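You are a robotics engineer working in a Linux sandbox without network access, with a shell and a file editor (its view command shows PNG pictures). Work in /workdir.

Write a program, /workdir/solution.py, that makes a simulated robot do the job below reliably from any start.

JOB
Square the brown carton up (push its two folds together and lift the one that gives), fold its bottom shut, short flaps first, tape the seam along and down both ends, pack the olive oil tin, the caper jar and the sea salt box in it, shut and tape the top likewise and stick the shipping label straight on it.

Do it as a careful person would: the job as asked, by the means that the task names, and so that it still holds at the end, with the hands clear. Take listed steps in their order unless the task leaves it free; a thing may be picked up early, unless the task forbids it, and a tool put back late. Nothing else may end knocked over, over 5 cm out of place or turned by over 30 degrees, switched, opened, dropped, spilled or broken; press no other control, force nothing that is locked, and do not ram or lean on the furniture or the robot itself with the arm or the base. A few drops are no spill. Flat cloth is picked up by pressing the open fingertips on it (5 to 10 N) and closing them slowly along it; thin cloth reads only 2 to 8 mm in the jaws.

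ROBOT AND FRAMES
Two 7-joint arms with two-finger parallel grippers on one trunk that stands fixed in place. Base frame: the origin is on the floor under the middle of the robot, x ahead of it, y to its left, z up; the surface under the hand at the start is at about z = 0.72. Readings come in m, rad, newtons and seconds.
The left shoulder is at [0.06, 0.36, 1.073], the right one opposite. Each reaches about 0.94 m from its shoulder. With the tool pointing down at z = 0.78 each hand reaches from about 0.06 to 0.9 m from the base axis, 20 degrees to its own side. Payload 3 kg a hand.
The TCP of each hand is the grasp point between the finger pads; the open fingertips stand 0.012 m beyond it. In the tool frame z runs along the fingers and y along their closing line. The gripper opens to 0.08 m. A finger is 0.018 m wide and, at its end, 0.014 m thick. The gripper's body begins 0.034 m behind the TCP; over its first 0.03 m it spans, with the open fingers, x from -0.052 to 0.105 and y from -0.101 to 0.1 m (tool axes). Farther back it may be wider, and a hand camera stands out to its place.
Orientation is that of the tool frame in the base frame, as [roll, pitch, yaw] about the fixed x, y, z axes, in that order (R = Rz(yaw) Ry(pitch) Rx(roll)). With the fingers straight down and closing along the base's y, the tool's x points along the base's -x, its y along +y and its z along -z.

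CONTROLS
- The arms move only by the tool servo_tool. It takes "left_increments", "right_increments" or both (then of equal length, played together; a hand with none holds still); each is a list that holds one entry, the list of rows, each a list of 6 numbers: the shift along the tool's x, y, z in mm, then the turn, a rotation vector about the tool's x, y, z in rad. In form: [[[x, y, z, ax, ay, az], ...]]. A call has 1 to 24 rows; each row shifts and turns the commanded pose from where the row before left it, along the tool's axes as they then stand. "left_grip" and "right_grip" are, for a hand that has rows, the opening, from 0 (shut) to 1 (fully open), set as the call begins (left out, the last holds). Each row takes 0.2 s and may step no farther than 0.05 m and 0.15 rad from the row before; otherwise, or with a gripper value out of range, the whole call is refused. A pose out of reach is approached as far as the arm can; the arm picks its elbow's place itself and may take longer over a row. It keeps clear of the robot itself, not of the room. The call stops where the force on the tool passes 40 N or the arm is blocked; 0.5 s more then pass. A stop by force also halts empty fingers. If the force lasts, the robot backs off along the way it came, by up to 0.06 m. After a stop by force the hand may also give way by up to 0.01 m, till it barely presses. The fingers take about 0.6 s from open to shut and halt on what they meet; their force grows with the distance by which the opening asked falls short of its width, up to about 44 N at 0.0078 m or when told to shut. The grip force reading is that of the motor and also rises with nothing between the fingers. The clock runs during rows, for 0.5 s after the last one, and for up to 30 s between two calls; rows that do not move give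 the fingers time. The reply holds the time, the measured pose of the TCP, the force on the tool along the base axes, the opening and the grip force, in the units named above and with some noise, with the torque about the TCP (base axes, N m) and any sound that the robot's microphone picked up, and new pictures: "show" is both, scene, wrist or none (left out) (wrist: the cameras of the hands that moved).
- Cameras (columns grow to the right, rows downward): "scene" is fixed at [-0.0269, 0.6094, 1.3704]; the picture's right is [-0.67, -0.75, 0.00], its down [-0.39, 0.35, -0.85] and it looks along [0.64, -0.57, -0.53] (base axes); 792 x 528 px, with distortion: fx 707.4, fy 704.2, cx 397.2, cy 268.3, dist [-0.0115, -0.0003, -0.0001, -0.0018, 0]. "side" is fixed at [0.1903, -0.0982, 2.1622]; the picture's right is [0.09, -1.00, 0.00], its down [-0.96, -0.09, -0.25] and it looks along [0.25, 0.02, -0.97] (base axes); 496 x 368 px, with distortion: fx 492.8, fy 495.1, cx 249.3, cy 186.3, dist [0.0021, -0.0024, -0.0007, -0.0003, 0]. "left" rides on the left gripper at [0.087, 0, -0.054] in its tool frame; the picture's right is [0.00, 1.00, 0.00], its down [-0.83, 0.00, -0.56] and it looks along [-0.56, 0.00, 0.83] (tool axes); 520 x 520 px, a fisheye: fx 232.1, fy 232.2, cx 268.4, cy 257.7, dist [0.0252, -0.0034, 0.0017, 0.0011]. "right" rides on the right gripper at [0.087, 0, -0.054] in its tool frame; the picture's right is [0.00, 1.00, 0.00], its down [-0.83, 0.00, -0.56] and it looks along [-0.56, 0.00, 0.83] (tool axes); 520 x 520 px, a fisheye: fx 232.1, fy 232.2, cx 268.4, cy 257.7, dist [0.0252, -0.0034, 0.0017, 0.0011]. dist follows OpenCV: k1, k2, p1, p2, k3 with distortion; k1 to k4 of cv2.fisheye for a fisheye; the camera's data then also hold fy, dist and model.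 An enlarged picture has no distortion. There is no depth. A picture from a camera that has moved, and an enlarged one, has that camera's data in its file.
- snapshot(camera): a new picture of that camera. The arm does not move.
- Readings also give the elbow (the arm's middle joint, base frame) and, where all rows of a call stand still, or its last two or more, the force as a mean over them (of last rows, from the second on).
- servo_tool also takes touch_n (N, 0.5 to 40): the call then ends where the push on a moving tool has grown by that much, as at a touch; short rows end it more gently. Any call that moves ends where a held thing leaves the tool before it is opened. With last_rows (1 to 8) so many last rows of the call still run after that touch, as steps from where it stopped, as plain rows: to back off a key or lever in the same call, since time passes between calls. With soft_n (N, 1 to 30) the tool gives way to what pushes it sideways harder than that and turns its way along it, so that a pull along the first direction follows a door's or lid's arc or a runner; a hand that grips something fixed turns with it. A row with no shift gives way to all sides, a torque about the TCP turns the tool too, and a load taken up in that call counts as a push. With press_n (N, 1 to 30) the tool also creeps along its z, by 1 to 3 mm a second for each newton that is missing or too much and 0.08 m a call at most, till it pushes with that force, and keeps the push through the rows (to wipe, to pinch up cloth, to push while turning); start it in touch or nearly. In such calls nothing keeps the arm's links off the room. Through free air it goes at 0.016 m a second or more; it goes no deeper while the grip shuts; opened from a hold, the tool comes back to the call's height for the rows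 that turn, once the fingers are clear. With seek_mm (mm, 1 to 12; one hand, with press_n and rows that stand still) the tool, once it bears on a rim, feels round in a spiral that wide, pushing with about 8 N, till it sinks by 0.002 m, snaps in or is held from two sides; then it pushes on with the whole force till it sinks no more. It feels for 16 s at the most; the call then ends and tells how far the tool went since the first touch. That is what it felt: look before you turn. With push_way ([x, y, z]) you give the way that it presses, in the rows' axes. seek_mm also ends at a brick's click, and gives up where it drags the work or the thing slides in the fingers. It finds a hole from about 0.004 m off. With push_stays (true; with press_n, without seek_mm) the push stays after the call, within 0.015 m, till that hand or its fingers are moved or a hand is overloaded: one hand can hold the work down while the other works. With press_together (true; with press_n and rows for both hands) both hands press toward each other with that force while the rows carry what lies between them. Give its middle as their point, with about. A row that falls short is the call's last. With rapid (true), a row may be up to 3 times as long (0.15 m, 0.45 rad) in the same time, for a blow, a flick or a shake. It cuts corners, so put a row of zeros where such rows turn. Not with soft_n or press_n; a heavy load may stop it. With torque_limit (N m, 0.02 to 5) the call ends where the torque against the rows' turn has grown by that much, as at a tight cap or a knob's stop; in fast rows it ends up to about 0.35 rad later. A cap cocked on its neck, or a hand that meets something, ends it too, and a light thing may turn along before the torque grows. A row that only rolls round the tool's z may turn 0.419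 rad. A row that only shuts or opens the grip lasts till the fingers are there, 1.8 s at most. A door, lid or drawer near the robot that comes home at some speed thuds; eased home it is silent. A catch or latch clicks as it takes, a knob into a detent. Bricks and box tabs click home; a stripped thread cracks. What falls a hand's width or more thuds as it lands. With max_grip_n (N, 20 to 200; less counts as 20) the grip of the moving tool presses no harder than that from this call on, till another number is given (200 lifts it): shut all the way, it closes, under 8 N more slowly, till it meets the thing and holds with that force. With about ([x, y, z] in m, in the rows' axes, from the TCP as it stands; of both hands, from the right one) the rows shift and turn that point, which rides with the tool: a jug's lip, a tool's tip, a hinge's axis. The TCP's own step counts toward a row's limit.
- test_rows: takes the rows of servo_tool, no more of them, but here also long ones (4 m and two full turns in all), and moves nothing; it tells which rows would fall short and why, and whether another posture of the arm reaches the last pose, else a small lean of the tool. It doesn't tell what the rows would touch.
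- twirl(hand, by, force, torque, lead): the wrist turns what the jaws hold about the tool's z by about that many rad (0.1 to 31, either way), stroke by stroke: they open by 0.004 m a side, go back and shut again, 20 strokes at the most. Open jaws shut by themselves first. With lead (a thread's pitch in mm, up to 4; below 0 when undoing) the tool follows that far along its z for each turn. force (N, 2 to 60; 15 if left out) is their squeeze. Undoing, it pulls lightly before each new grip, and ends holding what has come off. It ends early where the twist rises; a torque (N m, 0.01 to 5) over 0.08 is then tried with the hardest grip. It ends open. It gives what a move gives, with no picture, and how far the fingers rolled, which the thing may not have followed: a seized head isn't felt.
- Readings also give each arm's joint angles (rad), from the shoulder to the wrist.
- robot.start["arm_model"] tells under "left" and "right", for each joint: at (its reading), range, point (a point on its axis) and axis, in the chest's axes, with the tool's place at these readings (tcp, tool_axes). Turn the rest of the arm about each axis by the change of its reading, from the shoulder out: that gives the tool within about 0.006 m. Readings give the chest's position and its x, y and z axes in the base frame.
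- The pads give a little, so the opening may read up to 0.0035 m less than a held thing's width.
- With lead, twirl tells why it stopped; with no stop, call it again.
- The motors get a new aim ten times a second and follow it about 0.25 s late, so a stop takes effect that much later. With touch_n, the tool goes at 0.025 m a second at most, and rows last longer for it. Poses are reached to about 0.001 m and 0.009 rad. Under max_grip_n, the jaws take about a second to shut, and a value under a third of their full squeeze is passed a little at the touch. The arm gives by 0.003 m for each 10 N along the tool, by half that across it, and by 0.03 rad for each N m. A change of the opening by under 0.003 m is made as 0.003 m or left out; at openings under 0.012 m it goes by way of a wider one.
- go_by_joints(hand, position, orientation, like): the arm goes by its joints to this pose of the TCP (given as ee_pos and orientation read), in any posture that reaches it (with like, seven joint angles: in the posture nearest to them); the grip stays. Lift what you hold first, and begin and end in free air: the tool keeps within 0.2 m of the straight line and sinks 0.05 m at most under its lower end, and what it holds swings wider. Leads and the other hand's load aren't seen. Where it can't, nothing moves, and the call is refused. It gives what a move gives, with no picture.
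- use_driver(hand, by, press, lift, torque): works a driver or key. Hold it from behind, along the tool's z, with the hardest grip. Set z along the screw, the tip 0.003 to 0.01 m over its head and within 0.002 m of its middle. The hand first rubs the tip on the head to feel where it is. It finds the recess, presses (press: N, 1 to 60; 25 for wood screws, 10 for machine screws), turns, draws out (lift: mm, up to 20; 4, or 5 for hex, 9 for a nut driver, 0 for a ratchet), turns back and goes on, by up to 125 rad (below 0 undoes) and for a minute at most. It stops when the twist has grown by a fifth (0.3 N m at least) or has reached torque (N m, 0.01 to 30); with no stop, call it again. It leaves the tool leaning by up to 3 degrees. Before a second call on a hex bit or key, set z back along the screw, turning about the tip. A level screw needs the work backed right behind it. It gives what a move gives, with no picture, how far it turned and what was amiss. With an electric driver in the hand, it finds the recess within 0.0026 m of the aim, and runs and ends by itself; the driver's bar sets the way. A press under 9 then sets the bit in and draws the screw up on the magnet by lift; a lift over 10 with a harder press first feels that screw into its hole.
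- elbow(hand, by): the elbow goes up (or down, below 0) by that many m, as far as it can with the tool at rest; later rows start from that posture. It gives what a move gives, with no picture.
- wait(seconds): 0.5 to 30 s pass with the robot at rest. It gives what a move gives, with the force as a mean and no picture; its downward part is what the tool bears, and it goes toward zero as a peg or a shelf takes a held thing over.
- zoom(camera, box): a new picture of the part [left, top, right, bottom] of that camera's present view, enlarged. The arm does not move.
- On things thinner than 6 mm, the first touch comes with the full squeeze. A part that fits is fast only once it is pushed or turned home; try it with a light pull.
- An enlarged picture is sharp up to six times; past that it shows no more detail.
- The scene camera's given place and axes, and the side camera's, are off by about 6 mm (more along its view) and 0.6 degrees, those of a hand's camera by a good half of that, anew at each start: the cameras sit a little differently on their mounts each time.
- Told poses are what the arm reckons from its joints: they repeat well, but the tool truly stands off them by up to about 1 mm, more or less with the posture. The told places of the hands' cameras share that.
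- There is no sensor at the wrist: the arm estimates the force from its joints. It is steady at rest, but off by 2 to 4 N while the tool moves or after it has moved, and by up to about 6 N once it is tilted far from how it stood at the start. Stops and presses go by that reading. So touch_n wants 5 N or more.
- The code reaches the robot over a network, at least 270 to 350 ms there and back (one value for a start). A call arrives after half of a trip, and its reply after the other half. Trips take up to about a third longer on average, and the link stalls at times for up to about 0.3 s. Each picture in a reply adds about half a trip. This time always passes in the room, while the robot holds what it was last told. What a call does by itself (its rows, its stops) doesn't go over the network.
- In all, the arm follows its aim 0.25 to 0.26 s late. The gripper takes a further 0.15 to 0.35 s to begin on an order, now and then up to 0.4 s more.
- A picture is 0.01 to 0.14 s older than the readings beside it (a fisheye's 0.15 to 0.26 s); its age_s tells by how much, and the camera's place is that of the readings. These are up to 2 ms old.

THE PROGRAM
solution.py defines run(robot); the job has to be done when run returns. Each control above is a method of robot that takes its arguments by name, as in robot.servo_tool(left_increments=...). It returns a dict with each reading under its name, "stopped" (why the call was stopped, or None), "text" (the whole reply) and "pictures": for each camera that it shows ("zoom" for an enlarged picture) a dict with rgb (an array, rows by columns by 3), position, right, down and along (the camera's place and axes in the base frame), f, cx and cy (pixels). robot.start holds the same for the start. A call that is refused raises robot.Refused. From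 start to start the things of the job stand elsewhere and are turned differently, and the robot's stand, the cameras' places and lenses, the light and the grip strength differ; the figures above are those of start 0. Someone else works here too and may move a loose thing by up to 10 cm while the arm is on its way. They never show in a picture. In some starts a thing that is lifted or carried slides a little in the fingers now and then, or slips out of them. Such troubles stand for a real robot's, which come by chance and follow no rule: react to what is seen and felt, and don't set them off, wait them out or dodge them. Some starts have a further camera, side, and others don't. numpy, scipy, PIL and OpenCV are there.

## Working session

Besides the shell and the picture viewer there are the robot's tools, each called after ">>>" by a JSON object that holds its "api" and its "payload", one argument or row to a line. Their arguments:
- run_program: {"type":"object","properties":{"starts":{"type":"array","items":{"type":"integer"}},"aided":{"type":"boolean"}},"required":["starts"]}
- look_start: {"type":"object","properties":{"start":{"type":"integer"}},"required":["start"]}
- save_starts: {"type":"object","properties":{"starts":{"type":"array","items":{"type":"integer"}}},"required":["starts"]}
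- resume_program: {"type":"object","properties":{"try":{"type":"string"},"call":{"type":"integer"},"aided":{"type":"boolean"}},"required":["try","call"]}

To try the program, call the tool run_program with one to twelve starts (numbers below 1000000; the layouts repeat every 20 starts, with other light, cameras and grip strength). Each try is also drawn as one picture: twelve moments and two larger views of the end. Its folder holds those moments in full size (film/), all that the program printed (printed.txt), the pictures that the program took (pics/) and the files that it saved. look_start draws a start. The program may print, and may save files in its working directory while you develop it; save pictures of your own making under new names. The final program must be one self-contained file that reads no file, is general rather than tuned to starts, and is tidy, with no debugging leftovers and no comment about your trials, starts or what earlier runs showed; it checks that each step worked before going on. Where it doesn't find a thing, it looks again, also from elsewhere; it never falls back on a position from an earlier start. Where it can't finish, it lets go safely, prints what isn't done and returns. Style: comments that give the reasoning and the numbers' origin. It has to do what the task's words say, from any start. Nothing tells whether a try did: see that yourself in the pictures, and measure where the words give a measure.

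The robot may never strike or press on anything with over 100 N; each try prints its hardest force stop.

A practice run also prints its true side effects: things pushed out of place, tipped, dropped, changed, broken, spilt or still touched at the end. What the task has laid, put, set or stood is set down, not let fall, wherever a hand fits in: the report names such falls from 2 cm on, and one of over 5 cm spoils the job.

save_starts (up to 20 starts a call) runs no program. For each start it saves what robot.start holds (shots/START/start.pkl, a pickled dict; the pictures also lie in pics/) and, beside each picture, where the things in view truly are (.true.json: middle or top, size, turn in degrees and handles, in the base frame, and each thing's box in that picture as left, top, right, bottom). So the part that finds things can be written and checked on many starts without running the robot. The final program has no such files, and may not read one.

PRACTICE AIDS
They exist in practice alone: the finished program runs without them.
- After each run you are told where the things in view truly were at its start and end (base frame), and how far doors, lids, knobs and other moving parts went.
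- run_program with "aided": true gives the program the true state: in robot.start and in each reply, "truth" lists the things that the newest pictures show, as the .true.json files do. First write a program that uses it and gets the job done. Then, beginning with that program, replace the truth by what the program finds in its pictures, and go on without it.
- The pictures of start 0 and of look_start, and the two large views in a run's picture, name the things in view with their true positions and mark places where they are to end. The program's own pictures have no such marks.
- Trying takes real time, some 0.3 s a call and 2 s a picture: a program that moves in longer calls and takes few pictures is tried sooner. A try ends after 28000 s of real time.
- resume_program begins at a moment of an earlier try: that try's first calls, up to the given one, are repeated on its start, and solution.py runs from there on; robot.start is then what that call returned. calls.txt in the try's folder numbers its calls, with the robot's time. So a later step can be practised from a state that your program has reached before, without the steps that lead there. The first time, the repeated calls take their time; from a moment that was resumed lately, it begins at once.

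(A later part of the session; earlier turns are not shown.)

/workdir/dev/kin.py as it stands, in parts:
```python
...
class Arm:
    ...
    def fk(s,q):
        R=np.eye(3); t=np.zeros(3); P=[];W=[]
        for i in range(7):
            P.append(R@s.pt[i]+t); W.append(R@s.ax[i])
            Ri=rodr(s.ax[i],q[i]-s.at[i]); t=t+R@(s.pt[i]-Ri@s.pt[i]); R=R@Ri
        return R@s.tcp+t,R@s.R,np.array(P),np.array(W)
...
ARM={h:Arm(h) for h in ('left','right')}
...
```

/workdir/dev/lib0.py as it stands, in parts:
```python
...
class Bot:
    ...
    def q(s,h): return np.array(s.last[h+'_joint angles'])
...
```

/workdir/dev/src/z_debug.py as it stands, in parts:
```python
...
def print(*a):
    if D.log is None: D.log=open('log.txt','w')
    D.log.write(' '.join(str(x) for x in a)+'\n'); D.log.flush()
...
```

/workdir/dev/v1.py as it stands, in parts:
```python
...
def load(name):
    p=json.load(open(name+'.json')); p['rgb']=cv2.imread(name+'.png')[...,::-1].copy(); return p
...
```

View /tmp/a.jpg

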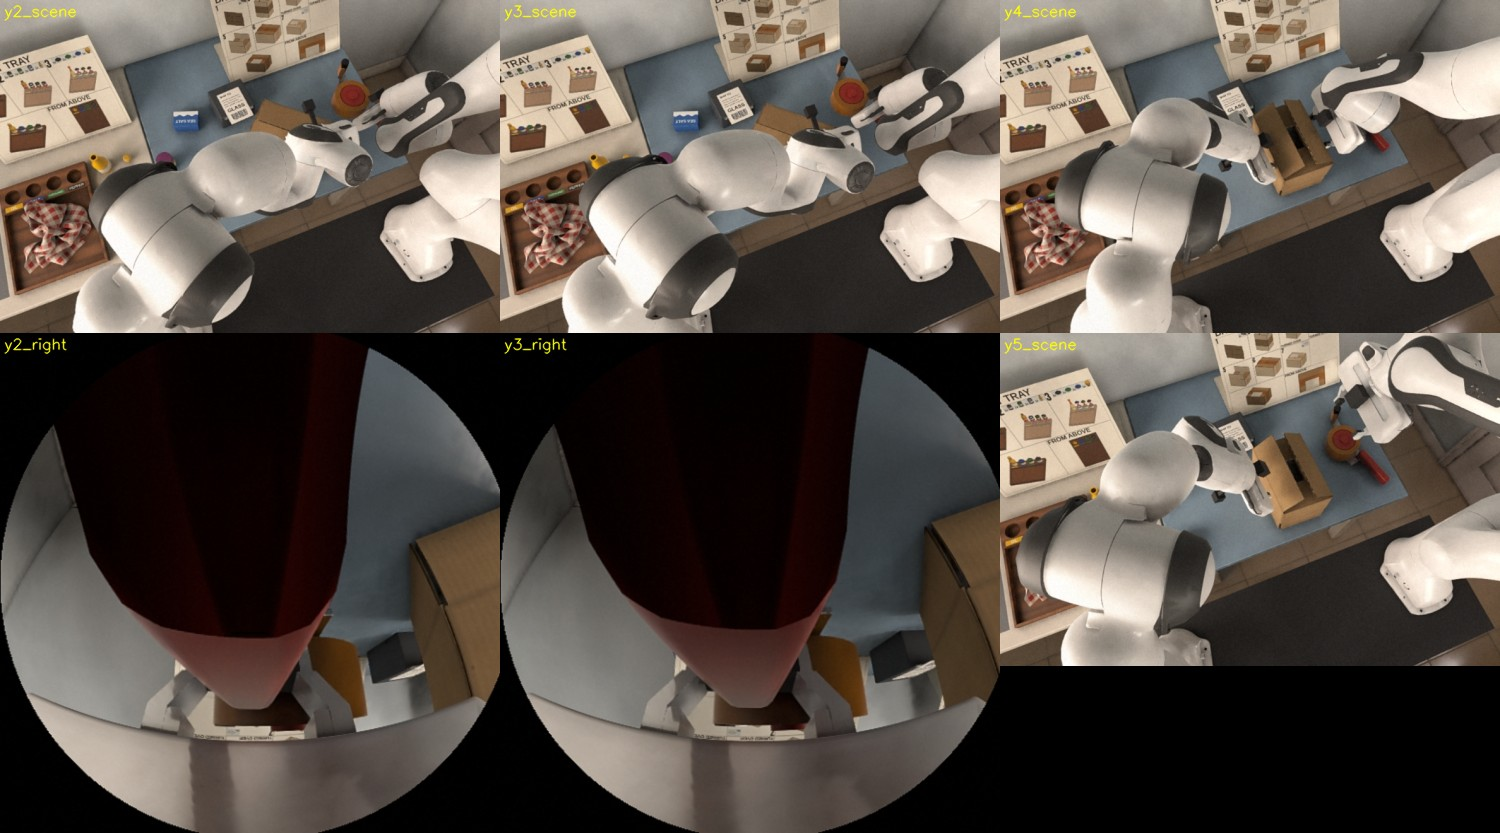

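```bash
cd /workdir; rm -f /tmp/a.jpg; ls runs/079_start104 | wc -l; ls runs/079_start104 | tr '\n' ' ' | cut -c1-900; echo; ls runs/079_start104/pics | tr '\n' ' ' | cut -c1-1500; echo; cat dev/M; df -h /workdir | tail -1; ls runs/079_start100 | wc -l;  ls runs/077_start2 | wc -l
```

```text
161
calls.txt film film.png fits.txt log.txt pics printed.txt q.txt solution.py state0.pkl state1.pkl state2.pkl state3.pkl state4.pkl state5.pkl v003l.json v003l.png v004r.json v004r.png v007l.json v007l.png v008r.json v008r.png v010l.json v010l.png v011r.json v011r.png v013l.json v013l.png v014r.json v014r.png v021l.json v021l.png v022r.json v022r.png v024l.json v024l.png v025r.json v025r.png v027l.json v027l.png v028r.json v028r.png v040l.json v040l.png v041r.json v041r.png v047l.json v047l.png v059l.json v059l.png v060r.json v060r.png v063l.json v063l.png v064r.json v064r.png v073l.json v073l.png v074r.json v074r.png v077l.json v077l.png v084l.json v084l.png v085r.json v085r.png v088l.json v088l.png v089r.json v089r.png v092l.json v092l.png v100l.json v100l.png v101r.json v101r.png v105l.json v105l.png v120r.json v120r.png v123r.json v123r.png v126r.json v126r.png v128r.json v128r.png v1

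000_left.json 000_left.png 000_right.json 000_right.png 000_scene.json 000_scene.png 000_side.json 000_side.png 003_left.json 003_left.png 004_right.json 004_right.png 008_left.json 008_left.png 009_right.json 009_right.png 012_left.json 012_left.png 013_right.json 013_right.png 015_left.json 015_left.png 016_right.json 016_right.png 025_left.json 025_left.png 027_right.json 027_right.png 030_left.json 030_left.png 031_right.json 031_right.png 033_left.json 033_left.png 034_right.json 034_right.png 052_left.json 052_left.png 053_right.json 053_right.png 061_left.json 061_left.png 076_left.json 076_left.png 077_right.json 077_right.png 081_left.json 081_left.png 082_right.json 082_right.png 094_left.json 094_left.png 095_right.json 095_right.png 099_left.json 099_left.png 100_scene.json 100_scene.png 101_left.json 101_left.png 102_right.json 102_right.png 106_left.json 106_left.png 107_right.json 107_right.png 111_left.json 111_left.png 112_right.json 112_right.png 115_left.json 115_left.png 125_left.json 125_left.png 126_right.json 126_right.png 130_left.json 130_left.png 148_right.json 148_right.png 152_right.json 152_right.png 155_right.json 155_right.png 157_right.json 157_right.png 164_scene.json 164_scene.png 188_scene.json 188_scene.png 192_scene.json 192_scene.png 193_left.json 193_left.png 194_right.json 194_right.png 199_left.json 199_left.png 200_right.json 200_right.png 204_left.json 204_left.png 205_right.json 205_right.png 208_left.json 208_left.png 209_right.jso

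#!/usr/bin/env python3
"""M cols width names... : montage of pictures of the last run -> /tmp/a.jpg"""
import sys,glob,cv2,numpy as np,os,re
ds=sorted(glob.glob('/workdir/runs/*'),key=lambda d:int(os.path.basename(d).split('_')[0]))
d=ds[-1]; a=sys.argv[1:]
if a[0].startswith('@'): r,_,k=a[0][1:].partition('_'); d=[x for x in ds if int(os.path.basename(x).split('_')[0])==int(r) and (not k or x.endswith('start'+k))][0]; a=a[1:]
n,w=int(a[0]),int(a[1]); fs=[]
for p in a[2:]: fs+=sorted(glob.glob(os.path.join(d,p+'.png')))
ims=[]
for f in fs:
    i=cv2.imread(f); i=cv2.resize(i,(w,int(w*i.shape[0]/i.shape[1])),interpolation=cv2.INTER_AREA)
    cv2.putText(i,os.path.basename(f)[:-4],(4,16),0,0.5,(0,255,255),1,cv2.LINE_AA); ims.append(i)
rows=[]
for k in range(0,len(ims),n):
    r=ims[k:k+n]; h=max(i.shape[0] for i in r)
    r=np.hstack([np.pad(i,((0,h-i.shape[0]),(0,0),(0,0))) for i in r]); rows.append(np.pad(r,((0,0),(0,n*w-r.shape[1]),(0,0))))
cv2.imwrite('/tmp/a.jpg',np.vstack(rows),[1,90])
/dev/vda        252G  7.0G   75G   9% /
229
93
```

```bash
cd /workdir; ls runs/079_start104/ | grep -E '^(v1[5-9]|v2|y|z).*png' | tr '\n' ' '; dev/M @79_104 3 480 'y2_scene' 'y3_scene' 'y2_right' 'v171r' 'v184r' 'v186r' 'v18[7-9]r' 'v19[0-2]r'
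```

```text
v166l.png v167r.png v170l.png v171r.png v174l.png v175r.png v183l.png v184r.png v192r.png v195r.png v197r.png v199r.png v208l.png v209r.png v212l.png v213r.png v221r.png v224r.png v226r.png v228r.png v237l.png v238r.png v241l.png v242r.png v250r.png v253r.png v255r.png v258r.png y1_left.png y1_right.png y1_scene.png y2_left.png y2_right.png y2_scene.png y3_left.png y3_right.png y3_scene.png y4_left.png y4_right.png y4_scene.png y5_left.png y5_right.png y5_scene.png z_left.png z_right.png z_scene.png 
```

View /tmp/a.jpg

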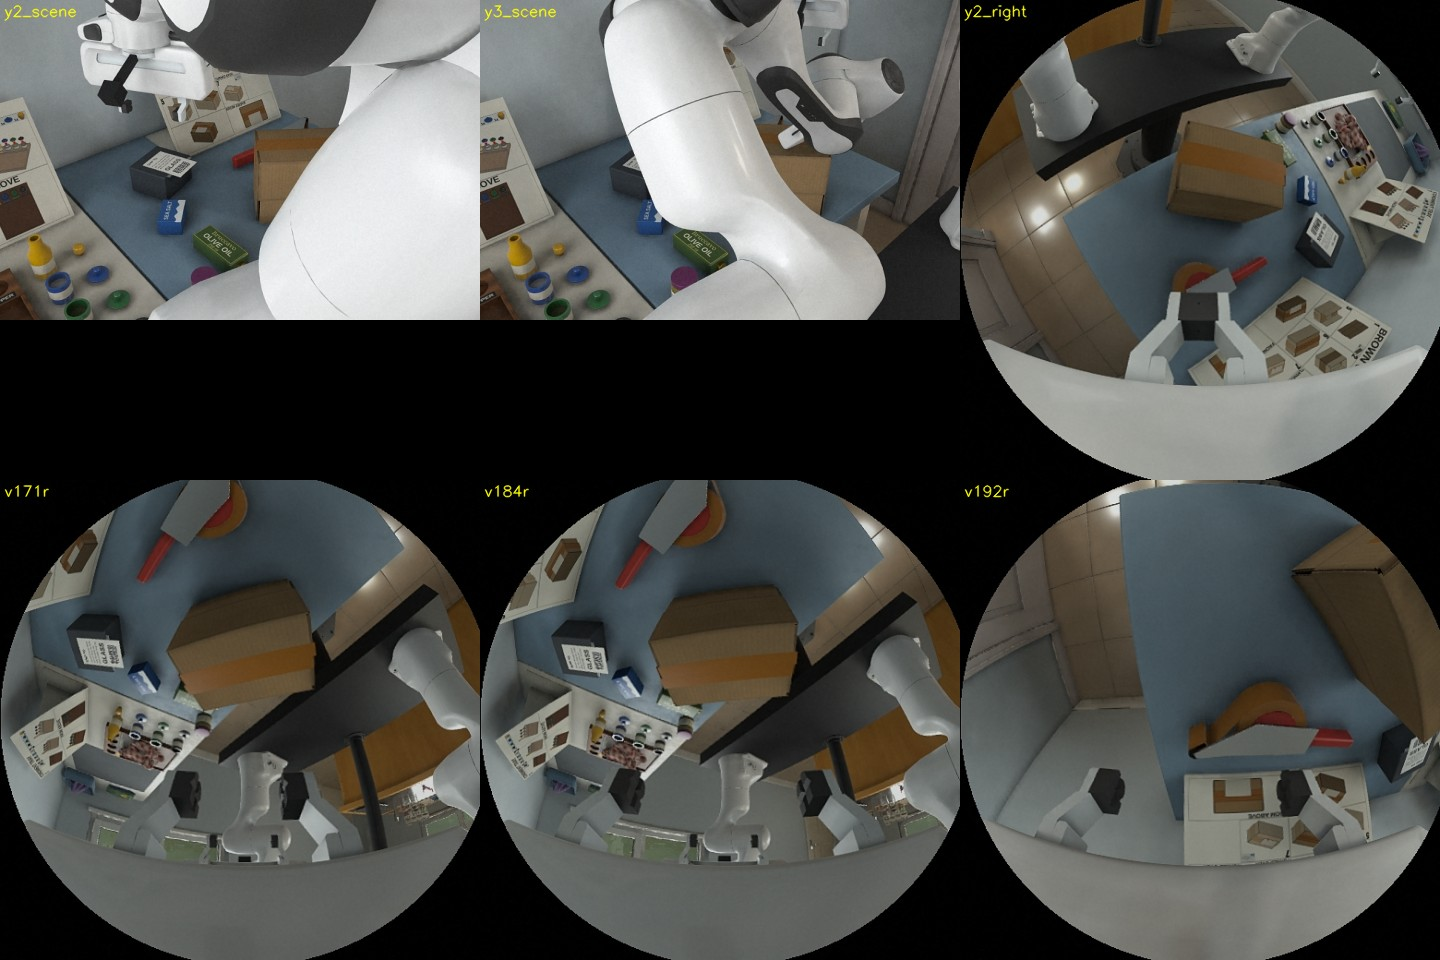

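```bash
cd /workdir; sed -n '/^\[9\]/,$p' runs/079_start112/log.txt | grep -v ' see ' | head -30 | cut -c1-200; dev/Q 79 112 253 260 L; echo; sed -n '/#370/,$p' runs/079_start114/log.txt | grep -v ' see ' | head -24 | cut -c1-330; dev/Q 79 114 384 394 R;  dev/Q 79 114 388 388 L; dev/M @79_114 3 500 y2_scene y2_right y2_left; cp /tmp/a.jpg /tmp/b.jpg; dev/M @79_112 3 500 y1_scene y1_left 'v25[6-9]l'; python -c "
import cv2,numpy as np
cv2.imwrite('/tmp/a.jpg',np.vstack([cv2.imread('/tmp/b.jpg'),cv2.imread('/tmp/a.jpg')[:500]]))"
```

```text
[9] packing the olive oil tin #249 t591
  find_good tin (737,198,76.3) e(0.9,-2.9,-0.7)
  plan_pick (180, -15, 0)  0.0s
  refit v256l (736,199,75.1) e(1.8,-1.6,-1.9) a0.52 d1.8
  refit v258l (735,201,75.7) e(4.5,0.0,-0.3) a0.44 d2.2
  #259 servo stopped in row 3 (left hand): the force on the tool changed by as much as was asked; the commanded pose now lies on the row's line, as far along as the tool got
packing the olive oil tin: a finger met something at the olive oil tin
  TROUBLE1 #259 <lambda>:2281 pack:1802 take:1737 
  find_good tin (738,196,73.7) e(0.4,-2.7,-0.3)
  plan_pick (180, -15, 0)  0.0s
  refit v279l (738,198,74.7) e(2.3,-1.8,0.7) a0.48 d2.2
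  refit v281l (739,200,74.2) e(4.1,-3.0,0.2) a0.58 d2.2
  #282 servo stopped in row 3 (left hand): the force on the tool changed by as much as was asked; the commanded pose now lies on the row's line, as far along as the tool got
packing the olive oil tin: a finger met something at the olive oil tin
  TROUBLE2 #282 <lambda>:2281 pack:1802 take:1737 
  find_good tin (738,197,72.8) e(1.1,-2.8,-1.2)
  plan_pick (180, -15, 0)  0.0s
  refit v302l (737,198,72.6) e(2.1,-1.4,-1.4) a0.55 d1.9
  refit v304l (736,199,73.5) e(2.8,-0.1,-0.5) a0.44 d2.2
  #305 servo stopped in row 4 (left hand): the force on the tool changed by as much as was asked; the commanded pose now lies on the row's line, as far along as the tool got
packing the olive oil tin: a finger met something at the olive oil tin
  TROUBLE3 #305 <lambda>:2281 pack:1802 take:1737 
  find_good tin (739,196,73.7) e(0.5,-3.5,-0.3)
  plan_pick (180, -15, 0)  0.0s
  refit v325l (739,198,73.9) e(1.8,-3.3,-0.1) a0.57 d1.6
  refit v327l (740,199,74.1) e(3.4,-3.2,0.1) a0.58 d1.8
  #328 servo stopped in row 6 (left hand): the force on the tool changed by as much as was asked; the commanded pose now lies on the row's line, as far along as the tool got
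packing the olive oil tin: a finger met something at the olive oil tin
  TROUBLE4 #328 <lambda>:2281 pack:1802 take:1737 
FAILED #333 Trouble('packing the olive oil tin failed 4 times')
253 600 servo (674,208,1100) F(1,2,-1) o60.5 q(0.24,0.24,0.01,1.68,0.00,1.22,0.00)
254 604 servo (747,241,956) F(1,-2,-1) o74.4 q(0.22,0.60,-0.13,1.51,0.37,1.10,1.26)
255 606 servo (748,241,846) F(0,-2,0) o74.4 q(0.21,0.75,-0.10,1.54,0.41,0.92,1.19)
257 609 servo (747,243,784) F(1,-3,1) o74.4 q(0.19,0.87,-0.08,1.51,0.43,0.84,1.15)
259 611 servo (747,243,779) F(0,-2,-1) o74.4 q(0.19,0.88,-0.08,1.51,0.44,0.83,1.15)

  #370 moved olive oil tin (507,-208,746)->(498,-219,746) yaw-144.0 tilt3
  #370 moved caper jar (432,-264,760)->(424,-276,760) yaw112.0 tilt0
  #370 moved sea salt box (496,-217,786)->(487,-227,786) yaw-142.0 tilt3
  find_gun gun (400,-489,11.6) e(3.7,1.6,0.6)
  refit v377r (400,-489,11.6) e(3.8,1.6,0.6) a0.64 d3.5
  refit v379r (400,-489,11.6) e(3.8,1.8,0.6) a0.51 d1.8
  gun lifted handle (-16.8,-0.3,-1.4) centre (83.5,17.8,-1.2) ff38 o21.8
  #388 servo the right wrist leant on something, up to 46 N | hardest press of base, trunk or arm so far: 45 N | stops so far: 1 | stopped in row 4 (right hand): the arm was blocked (hand on something outside); the commanded pose is now the measured one
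  gun after handle (-16.6,0.4,-0.5) centre (83.8,17.3,-0.6) ff38 o21.8
shutting and taping the top: stopped in row 4 (right hand): the arm was blocked (hand on something outside); the commanded pose is now the measured one
  TROUBLE2 #389 shut_and_tape:2210 roll_tape:2411 roll_tape:2165 move:405 
  #393 servo the right wrist leant on something, up to 11 N | hardest press of base, trunk or arm so far: 45 N | stops so far: 1
  #394 servo hardest press of base, trunk or arm so far: 45 N | stops so far: 1
  #395 servo hardest press of base, trunk or arm so far: 45 N | stops so far: 1
  #396 servo hardest press of base, trunk or arm so far: 45 N | stops so far: 1
  #397 servo hardest press of base, trunk or arm so far: 45 N | stops so far: 1
  #398 servo hardest press of base, trunk or arm so far: 45 N | stops so far: 1
  #399 servo hardest press of base, trunk or arm so far: 45 N | stops so far: 1
  #400 servo hardest press of base, trunk or arm so far: 45 N | stops so far: 1
  #401 servo hardest press of base, trunk or arm so far: 45 N | stops so far: 1
  #402 servo hardest press of base, trunk or arm so far: 45 N | stops so far: 1
  #403 go_by hardest press of base, trunk or arm so far: 45 N | stops so far: 1
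  #404 go_by hardest press of base, trunk or arm so far: 45 N | stops so far: 1
  #405 go_by hardest press of base, trunk or arm so far: 45 N | stops so far: 1
384 929 servo (450,-479,1051) F(0,-1,-4) o21.8 q(-2.42,1.03,2.10,2.68,-0.93,0.97,0.14)
386 936 servo (636,-171,1076) F(3,2,-4) o21.8 q(-0.71,0.99,1.15,1.41,0.28,1.69,1.46)
387 938 servo (656,-105,1000) F(2,2,-5) o21.8 q(-0.48,1.15,1.04,1.24,0.24,1.66,1.55)
388 940 servo (676,-99,956) F(0,2,-4) o21.8 q(-0.35,1.24,0.96,1.05,0.20,1.72,1.58)
393 944 servo (675,-98,1098) F(0,2,-4) o21.8 q(-0.35,1.09,1.01,0.96,0.31,1.85,1.74)
394 950 servo (449,-478,1112) F(0,0,-4) o21.8 q(-2.44,1.03,2.25,2.59,-0.78,1.09,0.09)
388 940 servo (448,-246,842) F(-1,2,6) o79.9 q(1.39,0.76,-0.41,1.75,-0.96,0.36,-1.33)
```

View /tmp/a.jpg

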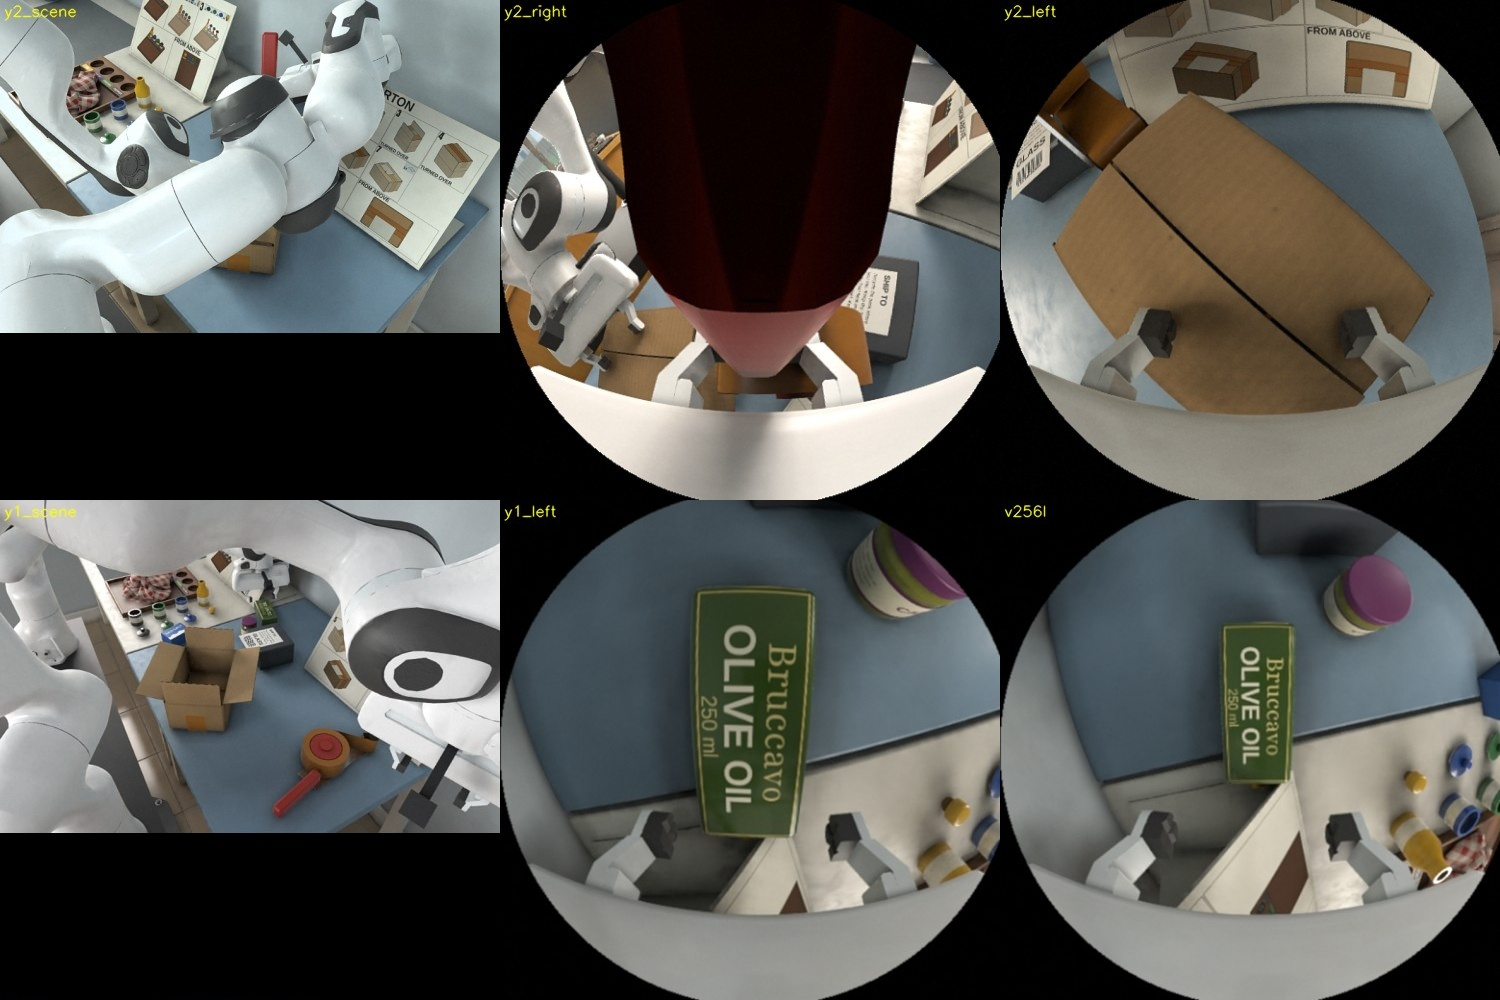

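```bash
cd /workdir; ls shots | tr '\n' ' '; python - <<'EOF'
import json,glob,pickle
R=pickle.load(open('dev/rooms.pkl','rb'))
for i in range(20):
    T={}
    for f in glob.glob(f'shots/{i}/pics/*.true.json')+glob.glob(f'shots/{i}/*.true.json'):
        d=json.load(open(f)); d=d if isinstance(d,list) else d.get('things',d)
        for t in d: T[t['name']]=t
    e=R[i]['edges']; l=R[i]['leaflet']
    s=f"{i} front {e[0]:.3f} left {e[1]:.3f} right {e[2]:.3f} leaf {[round(float(x),3) for x in l] if l else None} "
    for n in T:
        if 'leaflet' in n: t=T[n]; s+=f" | {n[:4]} {[round(x,3) for x in t['centre'][:2]]} yaw {t['yaw']:.0f}"+(f" size {t['size']} tilt {t.get('tilt')}" if i==0 else '')
    print(s)
print(sorted(T))
EOF
grep -n "def find_leaflet" -A28 dev/src/c_vision.py; grep -B1 -A1 "upper arm" runs/079_start10[39]/log.txt | cut -c1-150; dev/Q 79 103 222 227 R; dev/Q 79 109 229 233 R; grep "^225 \|^226 " runs/079_start103/q.txt | cut -c1-20; grep -h "leant" runs/07[0-8]*/log.txt | cut -c1-110 | sort | uniq -c | sort -rn | head
```

```text
0 1 10 11 12 13 14 15 16 17 18 19 2 3 4 5 6 7 8 9 0 front 0.350 left 0.284 right -0.484 leaf [0.84, -0.02, -0.446] 
1 front 0.344 left 0.188 right -0.578 leaf [0.826, -0.108, -0.538] 
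2 front 0.390 left 0.288 right -0.488 leaf [0.856, -0.008, -0.442] 
3 front 0.344 left 0.136 right -0.626 leaf [0.842, -0.174, -0.598] 
4 front 0.294 left 0.290 right -0.476 leaf [0.788, -0.004, -0.432] 
5 front 0.344 left 0.190 right -0.580 leaf [0.842, -0.12, -0.55] 
6 front 0.350 left 0.290 right -0.474 leaf [0.842, -0.012, -0.442] 
7 front 0.302 left 0.142 right -0.624 leaf [0.786, -0.148, -0.576] 
8 front 0.244 left 0.182 right -0.600 leaf [0.674, -0.118, -0.538]  | tray [0.807, 0.43] yaw -90
9 front 0.300 left 0.088 right -0.674 leaf [0.794, -0.222, -0.652] 
10 front 0.244 left 0.294 right -0.486 leaf [0.722, -0.038, -0.468]  | tray [0.807, 0.53] yaw -90
11 front 0.296 left 0.132 right -0.642 leaf [0.772, -0.158, -0.584] 
12 front 0.250 left 0.236 right -0.528 leaf [0.714, -0.052, -0.472] 
13 front 0.340 left 0.242 right -0.530 leaf [0.82, -0.068, -0.498] 
14 front 0.250 left 0.194 right -0.578 leaf [0.67, -0.132, -0.562]  | cart [0.76, -0.351] yaw -91
15 front 0.404 left 0.190 right -0.580 leaf [0.882, -0.112, -0.532] 
16 front 0.300 left 0.086 right -0.676 leaf [0.776, -0.202, -0.632] 
17 front 0.302 left 0.130 right -0.648 leaf [0.776, -0.206, -0.666] 
18 front 0.248 left 0.192 right -0.586 leaf [0.7, -0.114, -0.54]  | cart [0.792, -0.326] yaw -91
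19 front 0.398 left 0.190 right -0.576 leaf [0.89, -0.118, -0.546] 
['brown carton', 'brown carton back bottom flap', 'brown carton back top flap', 'brown carton back wall', 'brown carton front bottom flap', 'brown carton front top flap', 'brown carton inside', 'brown carton left bottom flap', 'brown carton left top flap', 'brown carton left wall', 'brown carton right wall', 'caper jar', 'olive oil tin', 'red tape gun', 'sea salt box', 'shipping label']
362:def find_leaflet(view, room):
363-    """The x of the foot of the leaflet that leans at the back of the table, and the y of its two ends."""
364-    white = from_above(view, 'white', TABLE)
365-    white[:, (PLAN_Y > room.left - 0.02) | (PLAN_Y < room.right - 0.02)] = 0
366-    white[PLAN_X < room.front + 0.2] = 0
367-    white = cv2.morphologyEx(white, cv2.MORPH_CLOSE, np.ones((3, 3)))
368-    # Only the leaflet is white over 0.16 m across; the label is narrower.
369-    white = cv2.morphologyEx(white, cv2.MORPH_OPEN, np.ones((1, int(0.16 / GRID))))
370-    columns = white.any(0)
371-    if columns.sum() * GRID < 0.2:
372-        return None
373-    y, x = PLAN_Y[columns], PLAN_X[white[:, columns].argmax(0)]
374-    foot = x < np.percentile(x, 30) + 0.03
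375-    # It is 0.42 m wide; the feeder may hide its left end.
376-    return float(np.percentile(x[foot], 5)), float(max(y[foot].max(), y[foot].min() + 0.42)), float(y[foot].min())
377-
runs/079_start103/log.txt-  gun lifted handle (-14.7,0.1,0.0) centre (85.3,17.2,-1.0) ff45 o21.9
runs/079_start103/log.txt:  #225 servo the right upper arm leant on something, up to 10 N
runs/079_start103/log.txt-  #228 servo heard: snap
--
runs/079_start103/log.txt-  gun lifted handle (-15.9,0.2,-0.9) centre (84.1,17.2,-1.3) ff45 o21.9
runs/079_start103/log.txt:  #281 servo the right upper arm leant on something, up to 11 N
runs/079_start103/log.txt-  #284 servo heard: snap
--
runs/079_start109/log.txt-  gun lifted handle (-14.5,-0.5,-0.3) centre (86.8,17.7,-0.9) ff21 o22.0
runs/079_start109/log.txt:  #231 servo the right upper arm leant on something, up to 7 N
runs/079_start109/log.txt-  #238 servo heard: snap
--
runs/079_start109/log.txt-  gun lifted handle (-15.0,0.4,-0.4) centre (86.3,17.1,-1.5) ff21 o22.0
runs/079_start109/log.txt:  #300 servo the right upper arm leant on something, up to 5 N
runs/079_start109/log.txt-  #307 servo heard: snap
222 508 servo (388,-268,1082) F(3,3,14) o21.9 q(-1.88,0.90,1.79,2.49,0.31,1.44,0.79)
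223 511 servo (335,-310,1074) F(3,2,8) o21.9 q(-2.14,1.03,1.83,2.63,0.21,1.50,0.66)
224 517 servo (279,-355,1037) F(2,0,-4) o21.9 q(-2.40,1.18,1.71,2.75,0.04,1.58,0.38)
225 522 servo (238,-387,973) F(3,0,-4) o22.1 q(-2.52,1.31,1.40,2.75,-0.19,1.67,-0.03)
226 527 servo (244,-382,929) F(-3,-3,-2) o22.1 q(-2.43,1.30,1.27,2.73,-0.29,1.60,-0.07)
227 531 servo (283,-350,986) F(0,-2,-4) o22.1 q(-2.31,1.18,1.54,2.75,-0.08,1.50,0.35)
229 504 servo (330,-297,1071) F(3,5,2) o22.8 q(-2.13,1.05,1.84,2.66,0.21,1.47,0.69)
230 509 servo (274,-342,1037) F(3,4,-2) o22.1 q(-2.40,1.21,1.71,2.79,0.04,1.55,0.40)
231 515 servo (234,-374,973) F(3,3,-2) o26.7 q(-2.54,1.30,1.40,2.79,-0.20,1.64,-0.02)
232 520 servo (244,-366,929) F(3,5,-1) o26.7 q(-2.42,1.30,1.26,2.77,-0.29,1.55,-0.07)
233 523 servo (286,-332,986) F(2,3,-2) o25.3 q(-2.28,1.21,1.54,2.78,-0.08,1.45,0.37)
225 522 servo L(420,
226 527 servo L(422,
      1   #578 servo right hand out of reach, approached as far as the arm can: row 4 (row 4: the arm would meet the r
      1   #527 servo right hand out of reach, approached as far as the arm can: row 4 (row 4: the arm would meet the r
      1   #477 servo the right upper arm leant on something, up to 7 N | heard: snap | stops so far: 3, the hardest at
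      1   #460 servo the right wrist leant on something, up to 5 N | hardest press of base, trunk or arm so far: 38 N 
      1   #459 servo the right wrist leant on something, up to 4 N | hardest press of base, trunk or arm so far: 38 N 
      1   #458 servo the right wrist leant on something, up to 38 N | hardest press of base, trunk or arm so far: 38 N
      1   #305 servo the right upper arm leant on something, up to 9 N | hardest press of base, trunk or arm so far: 4
      1   #300 servo right hand out of reach, approached as far as the arm can: row 16 (row 16: the arm would meet the
      1   #284 servo the right upper arm leant on something, up to 7 N | heard: snap | hardest press of base, trunk or
      1   #283 servo the right upper arm leant on something, up to 12 N | hardest press of base, trunk or arm so far: 
```

```bash
cd /workdir/dev; python - <<'EOF'
import glob,re,numpy as np,pickle
from kin import ARM
np.set_printoptions(precision=3,suppress=True)
R=pickle.load(open('rooms.pkl','rb'))
for d in sorted(glob.glob('/workdir/runs/07[0-9]*')):
    try: log=open(d+'/log.txt').read(); Q=[l for l in open(d+'/q.txt')]
    except Exception: continue
    ev=[int(x) for x in re.findall(r'#(\d+) \S+ the right upper arm',log)]
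    qs={int(l.split()[0]):np.array(eval(l.split(' q')[-1])) for l in Q}
    lay=int(d.split('start')[1])%20
    def el(q):
        p,Rm,P,W=ARM['right'].fk(q); return P[3]
    if ev:
        for n in ev: print(d[14:],'EVENT',n,qs.get(n),el(qs[n]),np.round(R[lay]['edges'],2))
    elif '079' in d or '077' in d:
        n=min(qs,key=lambda n:el(qs[n])[0]); m=max(qs,key=lambda n:qs[n][1]*(qs[n][0]<-2)); print(d[14:],'none',qs[n],el(qs[n]),qs[m][:2],np.round(R[lay]['edges'],2))
EOF
cd ..; dev/M @79_103 2 750 'y1_right' 'y2_right' 'film/0[56]*'; ls runs/079_start103/film
```

```text
074_start8 EVENT 152 [ 0.3  1.  -0.2  0.9  1.2  2.1  1.4] [ 0.361 -0.284  1.176] [ 0.24  0.18 -0.6 ]
076_start15 EVENT 118 [0.1 1.2 0.2 0.6 0.9 2.  1.6] [ 0.381 -0.311  1.112] [ 0.4   0.19 -0.58]
076_start16 EVENT 217 [-0.7 -0.7 -0.2  3.   0.6  2.  -0.1] [-0.059 -0.281  1.367] [ 0.3   0.09 -0.68]
076_start16 EVENT 222 [-0.7 -0.7 -0.1  2.9  0.7  2.1 -0. ] [-0.053 -0.276  1.368] [ 0.3   0.09 -0.68]
076_start16 EVENT 305 [-0.6 -0.8 -0.2  2.9  0.7  2.  -0. ] [-0.09  -0.277  1.351] [ 0.3   0.09 -0.68]
076_start4 EVENT 230 [-0.5 -0.8 -0.1  3.   0.8  2.1 -0.4] [-0.093 -0.286  1.352] [ 0.29  0.29 -0.48]
076_start4 EVENT 282 [-0.5 -0.4 -0.   2.9  0.7  1.9 -0.6] [ 0.019 -0.337  1.396] [ 0.29  0.29 -0.48]
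076_start4 EVENT 283 [-0.4 -0.3 -0.   2.9  0.7  1.8 -0.7] [ 0.047 -0.354  1.399] [ 0.29  0.29 -0.48]
076_start4 EVENT 284 [-0.5 -0.4 -0.   3.   0.7  1.8 -0.7] [ 0.019 -0.337  1.396] [ 0.29  0.29 -0.48]
076_start8 EVENT 152 [ 0.6  0.9 -0.7  1.1  1.4  2.2  1.2] [ 0.327 -0.242  1.22 ] [ 0.24  0.18 -0.6 ]
076_start8 EVENT 157 [ 0.6  0.9 -0.7  1.1  1.4  2.3  1.3] [ 0.327 -0.242  1.22 ] [ 0.24  0.18 -0.6 ]
076_start8 EVENT 204 [ 0.6  1.  -0.7  1.2  1.5  2.2  1.3] [ 0.338 -0.234  1.191] [ 0.24  0.18 -0.6 ]
076_start8 EVENT 477 [ 0.2 -0.7 -0.8  2.8  0.5  1.9 -0.4] [-0.085 -0.45   1.352] [ 0.24  0.18 -0.6 ]
077_start10 none [-0.26 -0.85  0.13  2.87  0.59  1.19 -0.24] [-0.115 -0.303  1.343] [-2.44  1.04] [ 0.24  0.29 -0.49]
077_start15 none [-2.45  1.34  1.39  2.73 -0.18  1.58  0.01] [-0.128 -0.621  1.131] [-2.45  1.34] [ 0.4   0.19 -0.58]
077_start19 none [-2.54  1.33  1.39  2.78 -0.18  1.53  0.01] [-0.15  -0.603  1.134] [-2.54  1.33] [ 0.4   0.19 -0.58]
077_start2 none [-2.38  1.33  1.39  2.76 -0.18  1.56  0.  ] [-0.109 -0.633  1.134] [-2.38  1.33] [ 0.39  0.29 -0.49]
077_start4 none [-2.43  1.34  1.38  2.85 -0.22  1.56  0.02] [-0.123 -0.625  1.13 ] [-2.43  1.34] [ 0.29  0.29 -0.48]
077_start8 none [-2.44  1.28  1.4   2.79 -0.17  1.58 -0.03] [-0.122 -0.62   1.15 ] [-2.44  1.28] [ 0.24  0.18 -0.6 ]
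079_start100 none [-2.41  1.35  1.38  2.84 -0.21  1.54  0.03] [-0.118 -0.629  1.127] [-2.41  1.35] [ 0.35  0.28 -0.48]
079_start103 EVENT 225 [-2.52  1.31  1.4   2.75 -0.19  1.67 -0.03] [-0.144 -0.606  1.141] [ 0.34  0.14 -0.63]
079_start103 EVENT 281 [-2.5   1.29  1.41  2.74 -0.18  1.68 -0.04] [-0.137 -0.609  1.148] [ 0.34  0.14 -0.63]
079_start104 none [-2.38  1.34  1.39  2.82 -0.21  1.57  0.02] [-0.109 -0.633  1.131] [-2.38  1.34] [ 0.29  0.29 -0.48]
079_start107 none [-2.49  1.26  1.41  2.76 -0.17  1.64 -0.06] [-0.133 -0.61   1.157] [-2.32  1.28] [ 0.3   0.14 -0.62]
079_start108 none [-2.4   1.28  1.41  2.77 -0.15  1.56 -0.03] [-0.111 -0.627  1.151] [-2.4   1.28] [ 0.24  0.18 -0.6 ]
079_start109 EVENT 231 [-2.54  1.3   1.4   2.79 -0.2   1.64 -0.02] [-0.148 -0.601  1.144] [ 0.3   0.09 -0.67]
079_start109 EVENT 300 [-2.51  1.3   1.4   2.77 -0.19  1.66 -0.03] [-0.141 -0.608  1.144] [ 0.3   0.09 -0.67]
079_start110 none [-0.26 -0.86  0.14  2.87  0.59  1.19 -0.24] [-0.117 -0.301  1.341] [-2.34  1.25] [ 0.24  0.29 -0.49]
079_start111 none [-2.43  1.28  1.21  2.58 -0.29  1.64 -0.15] [-0.125 -0.622  1.136] [-2.38  1.31] [ 0.3   0.13 -0.64]
079_start112 none [-2.48  1.33  1.39  2.81 -0.2   1.58  0.01] [-0.135 -0.615  1.134] [-2.48  1.33] [ 0.25  0.24 -0.53]
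079_start114 none [-2.47  1.23  1.42  2.75 -0.14  1.63 -0.08] [-0.126 -0.612  1.167] [-2.47  1.23] [ 0.25  0.19 -0.58]
079_start115 none [-2.42  1.34  1.39  2.73 -0.17  1.55  0.02] [-0.12  -0.626  1.131] [-2.42  1.34] [ 0.4   0.19 -0.58]
079_start116 none [-2.52  1.3   1.4   2.74 -0.18  1.65 -0.03] [-0.143 -0.606  1.144] [-2.52  1.3 ] [ 0.3   0.09 -0.68]
00_0s.png
01_57s.png
02_111s.png
03_194s.png
04_308s.png
05_467s.png
06_610s.png
07_724s.png
08_897s.png
09_1108s.png
10_1306s.png
11_1466s.png
```

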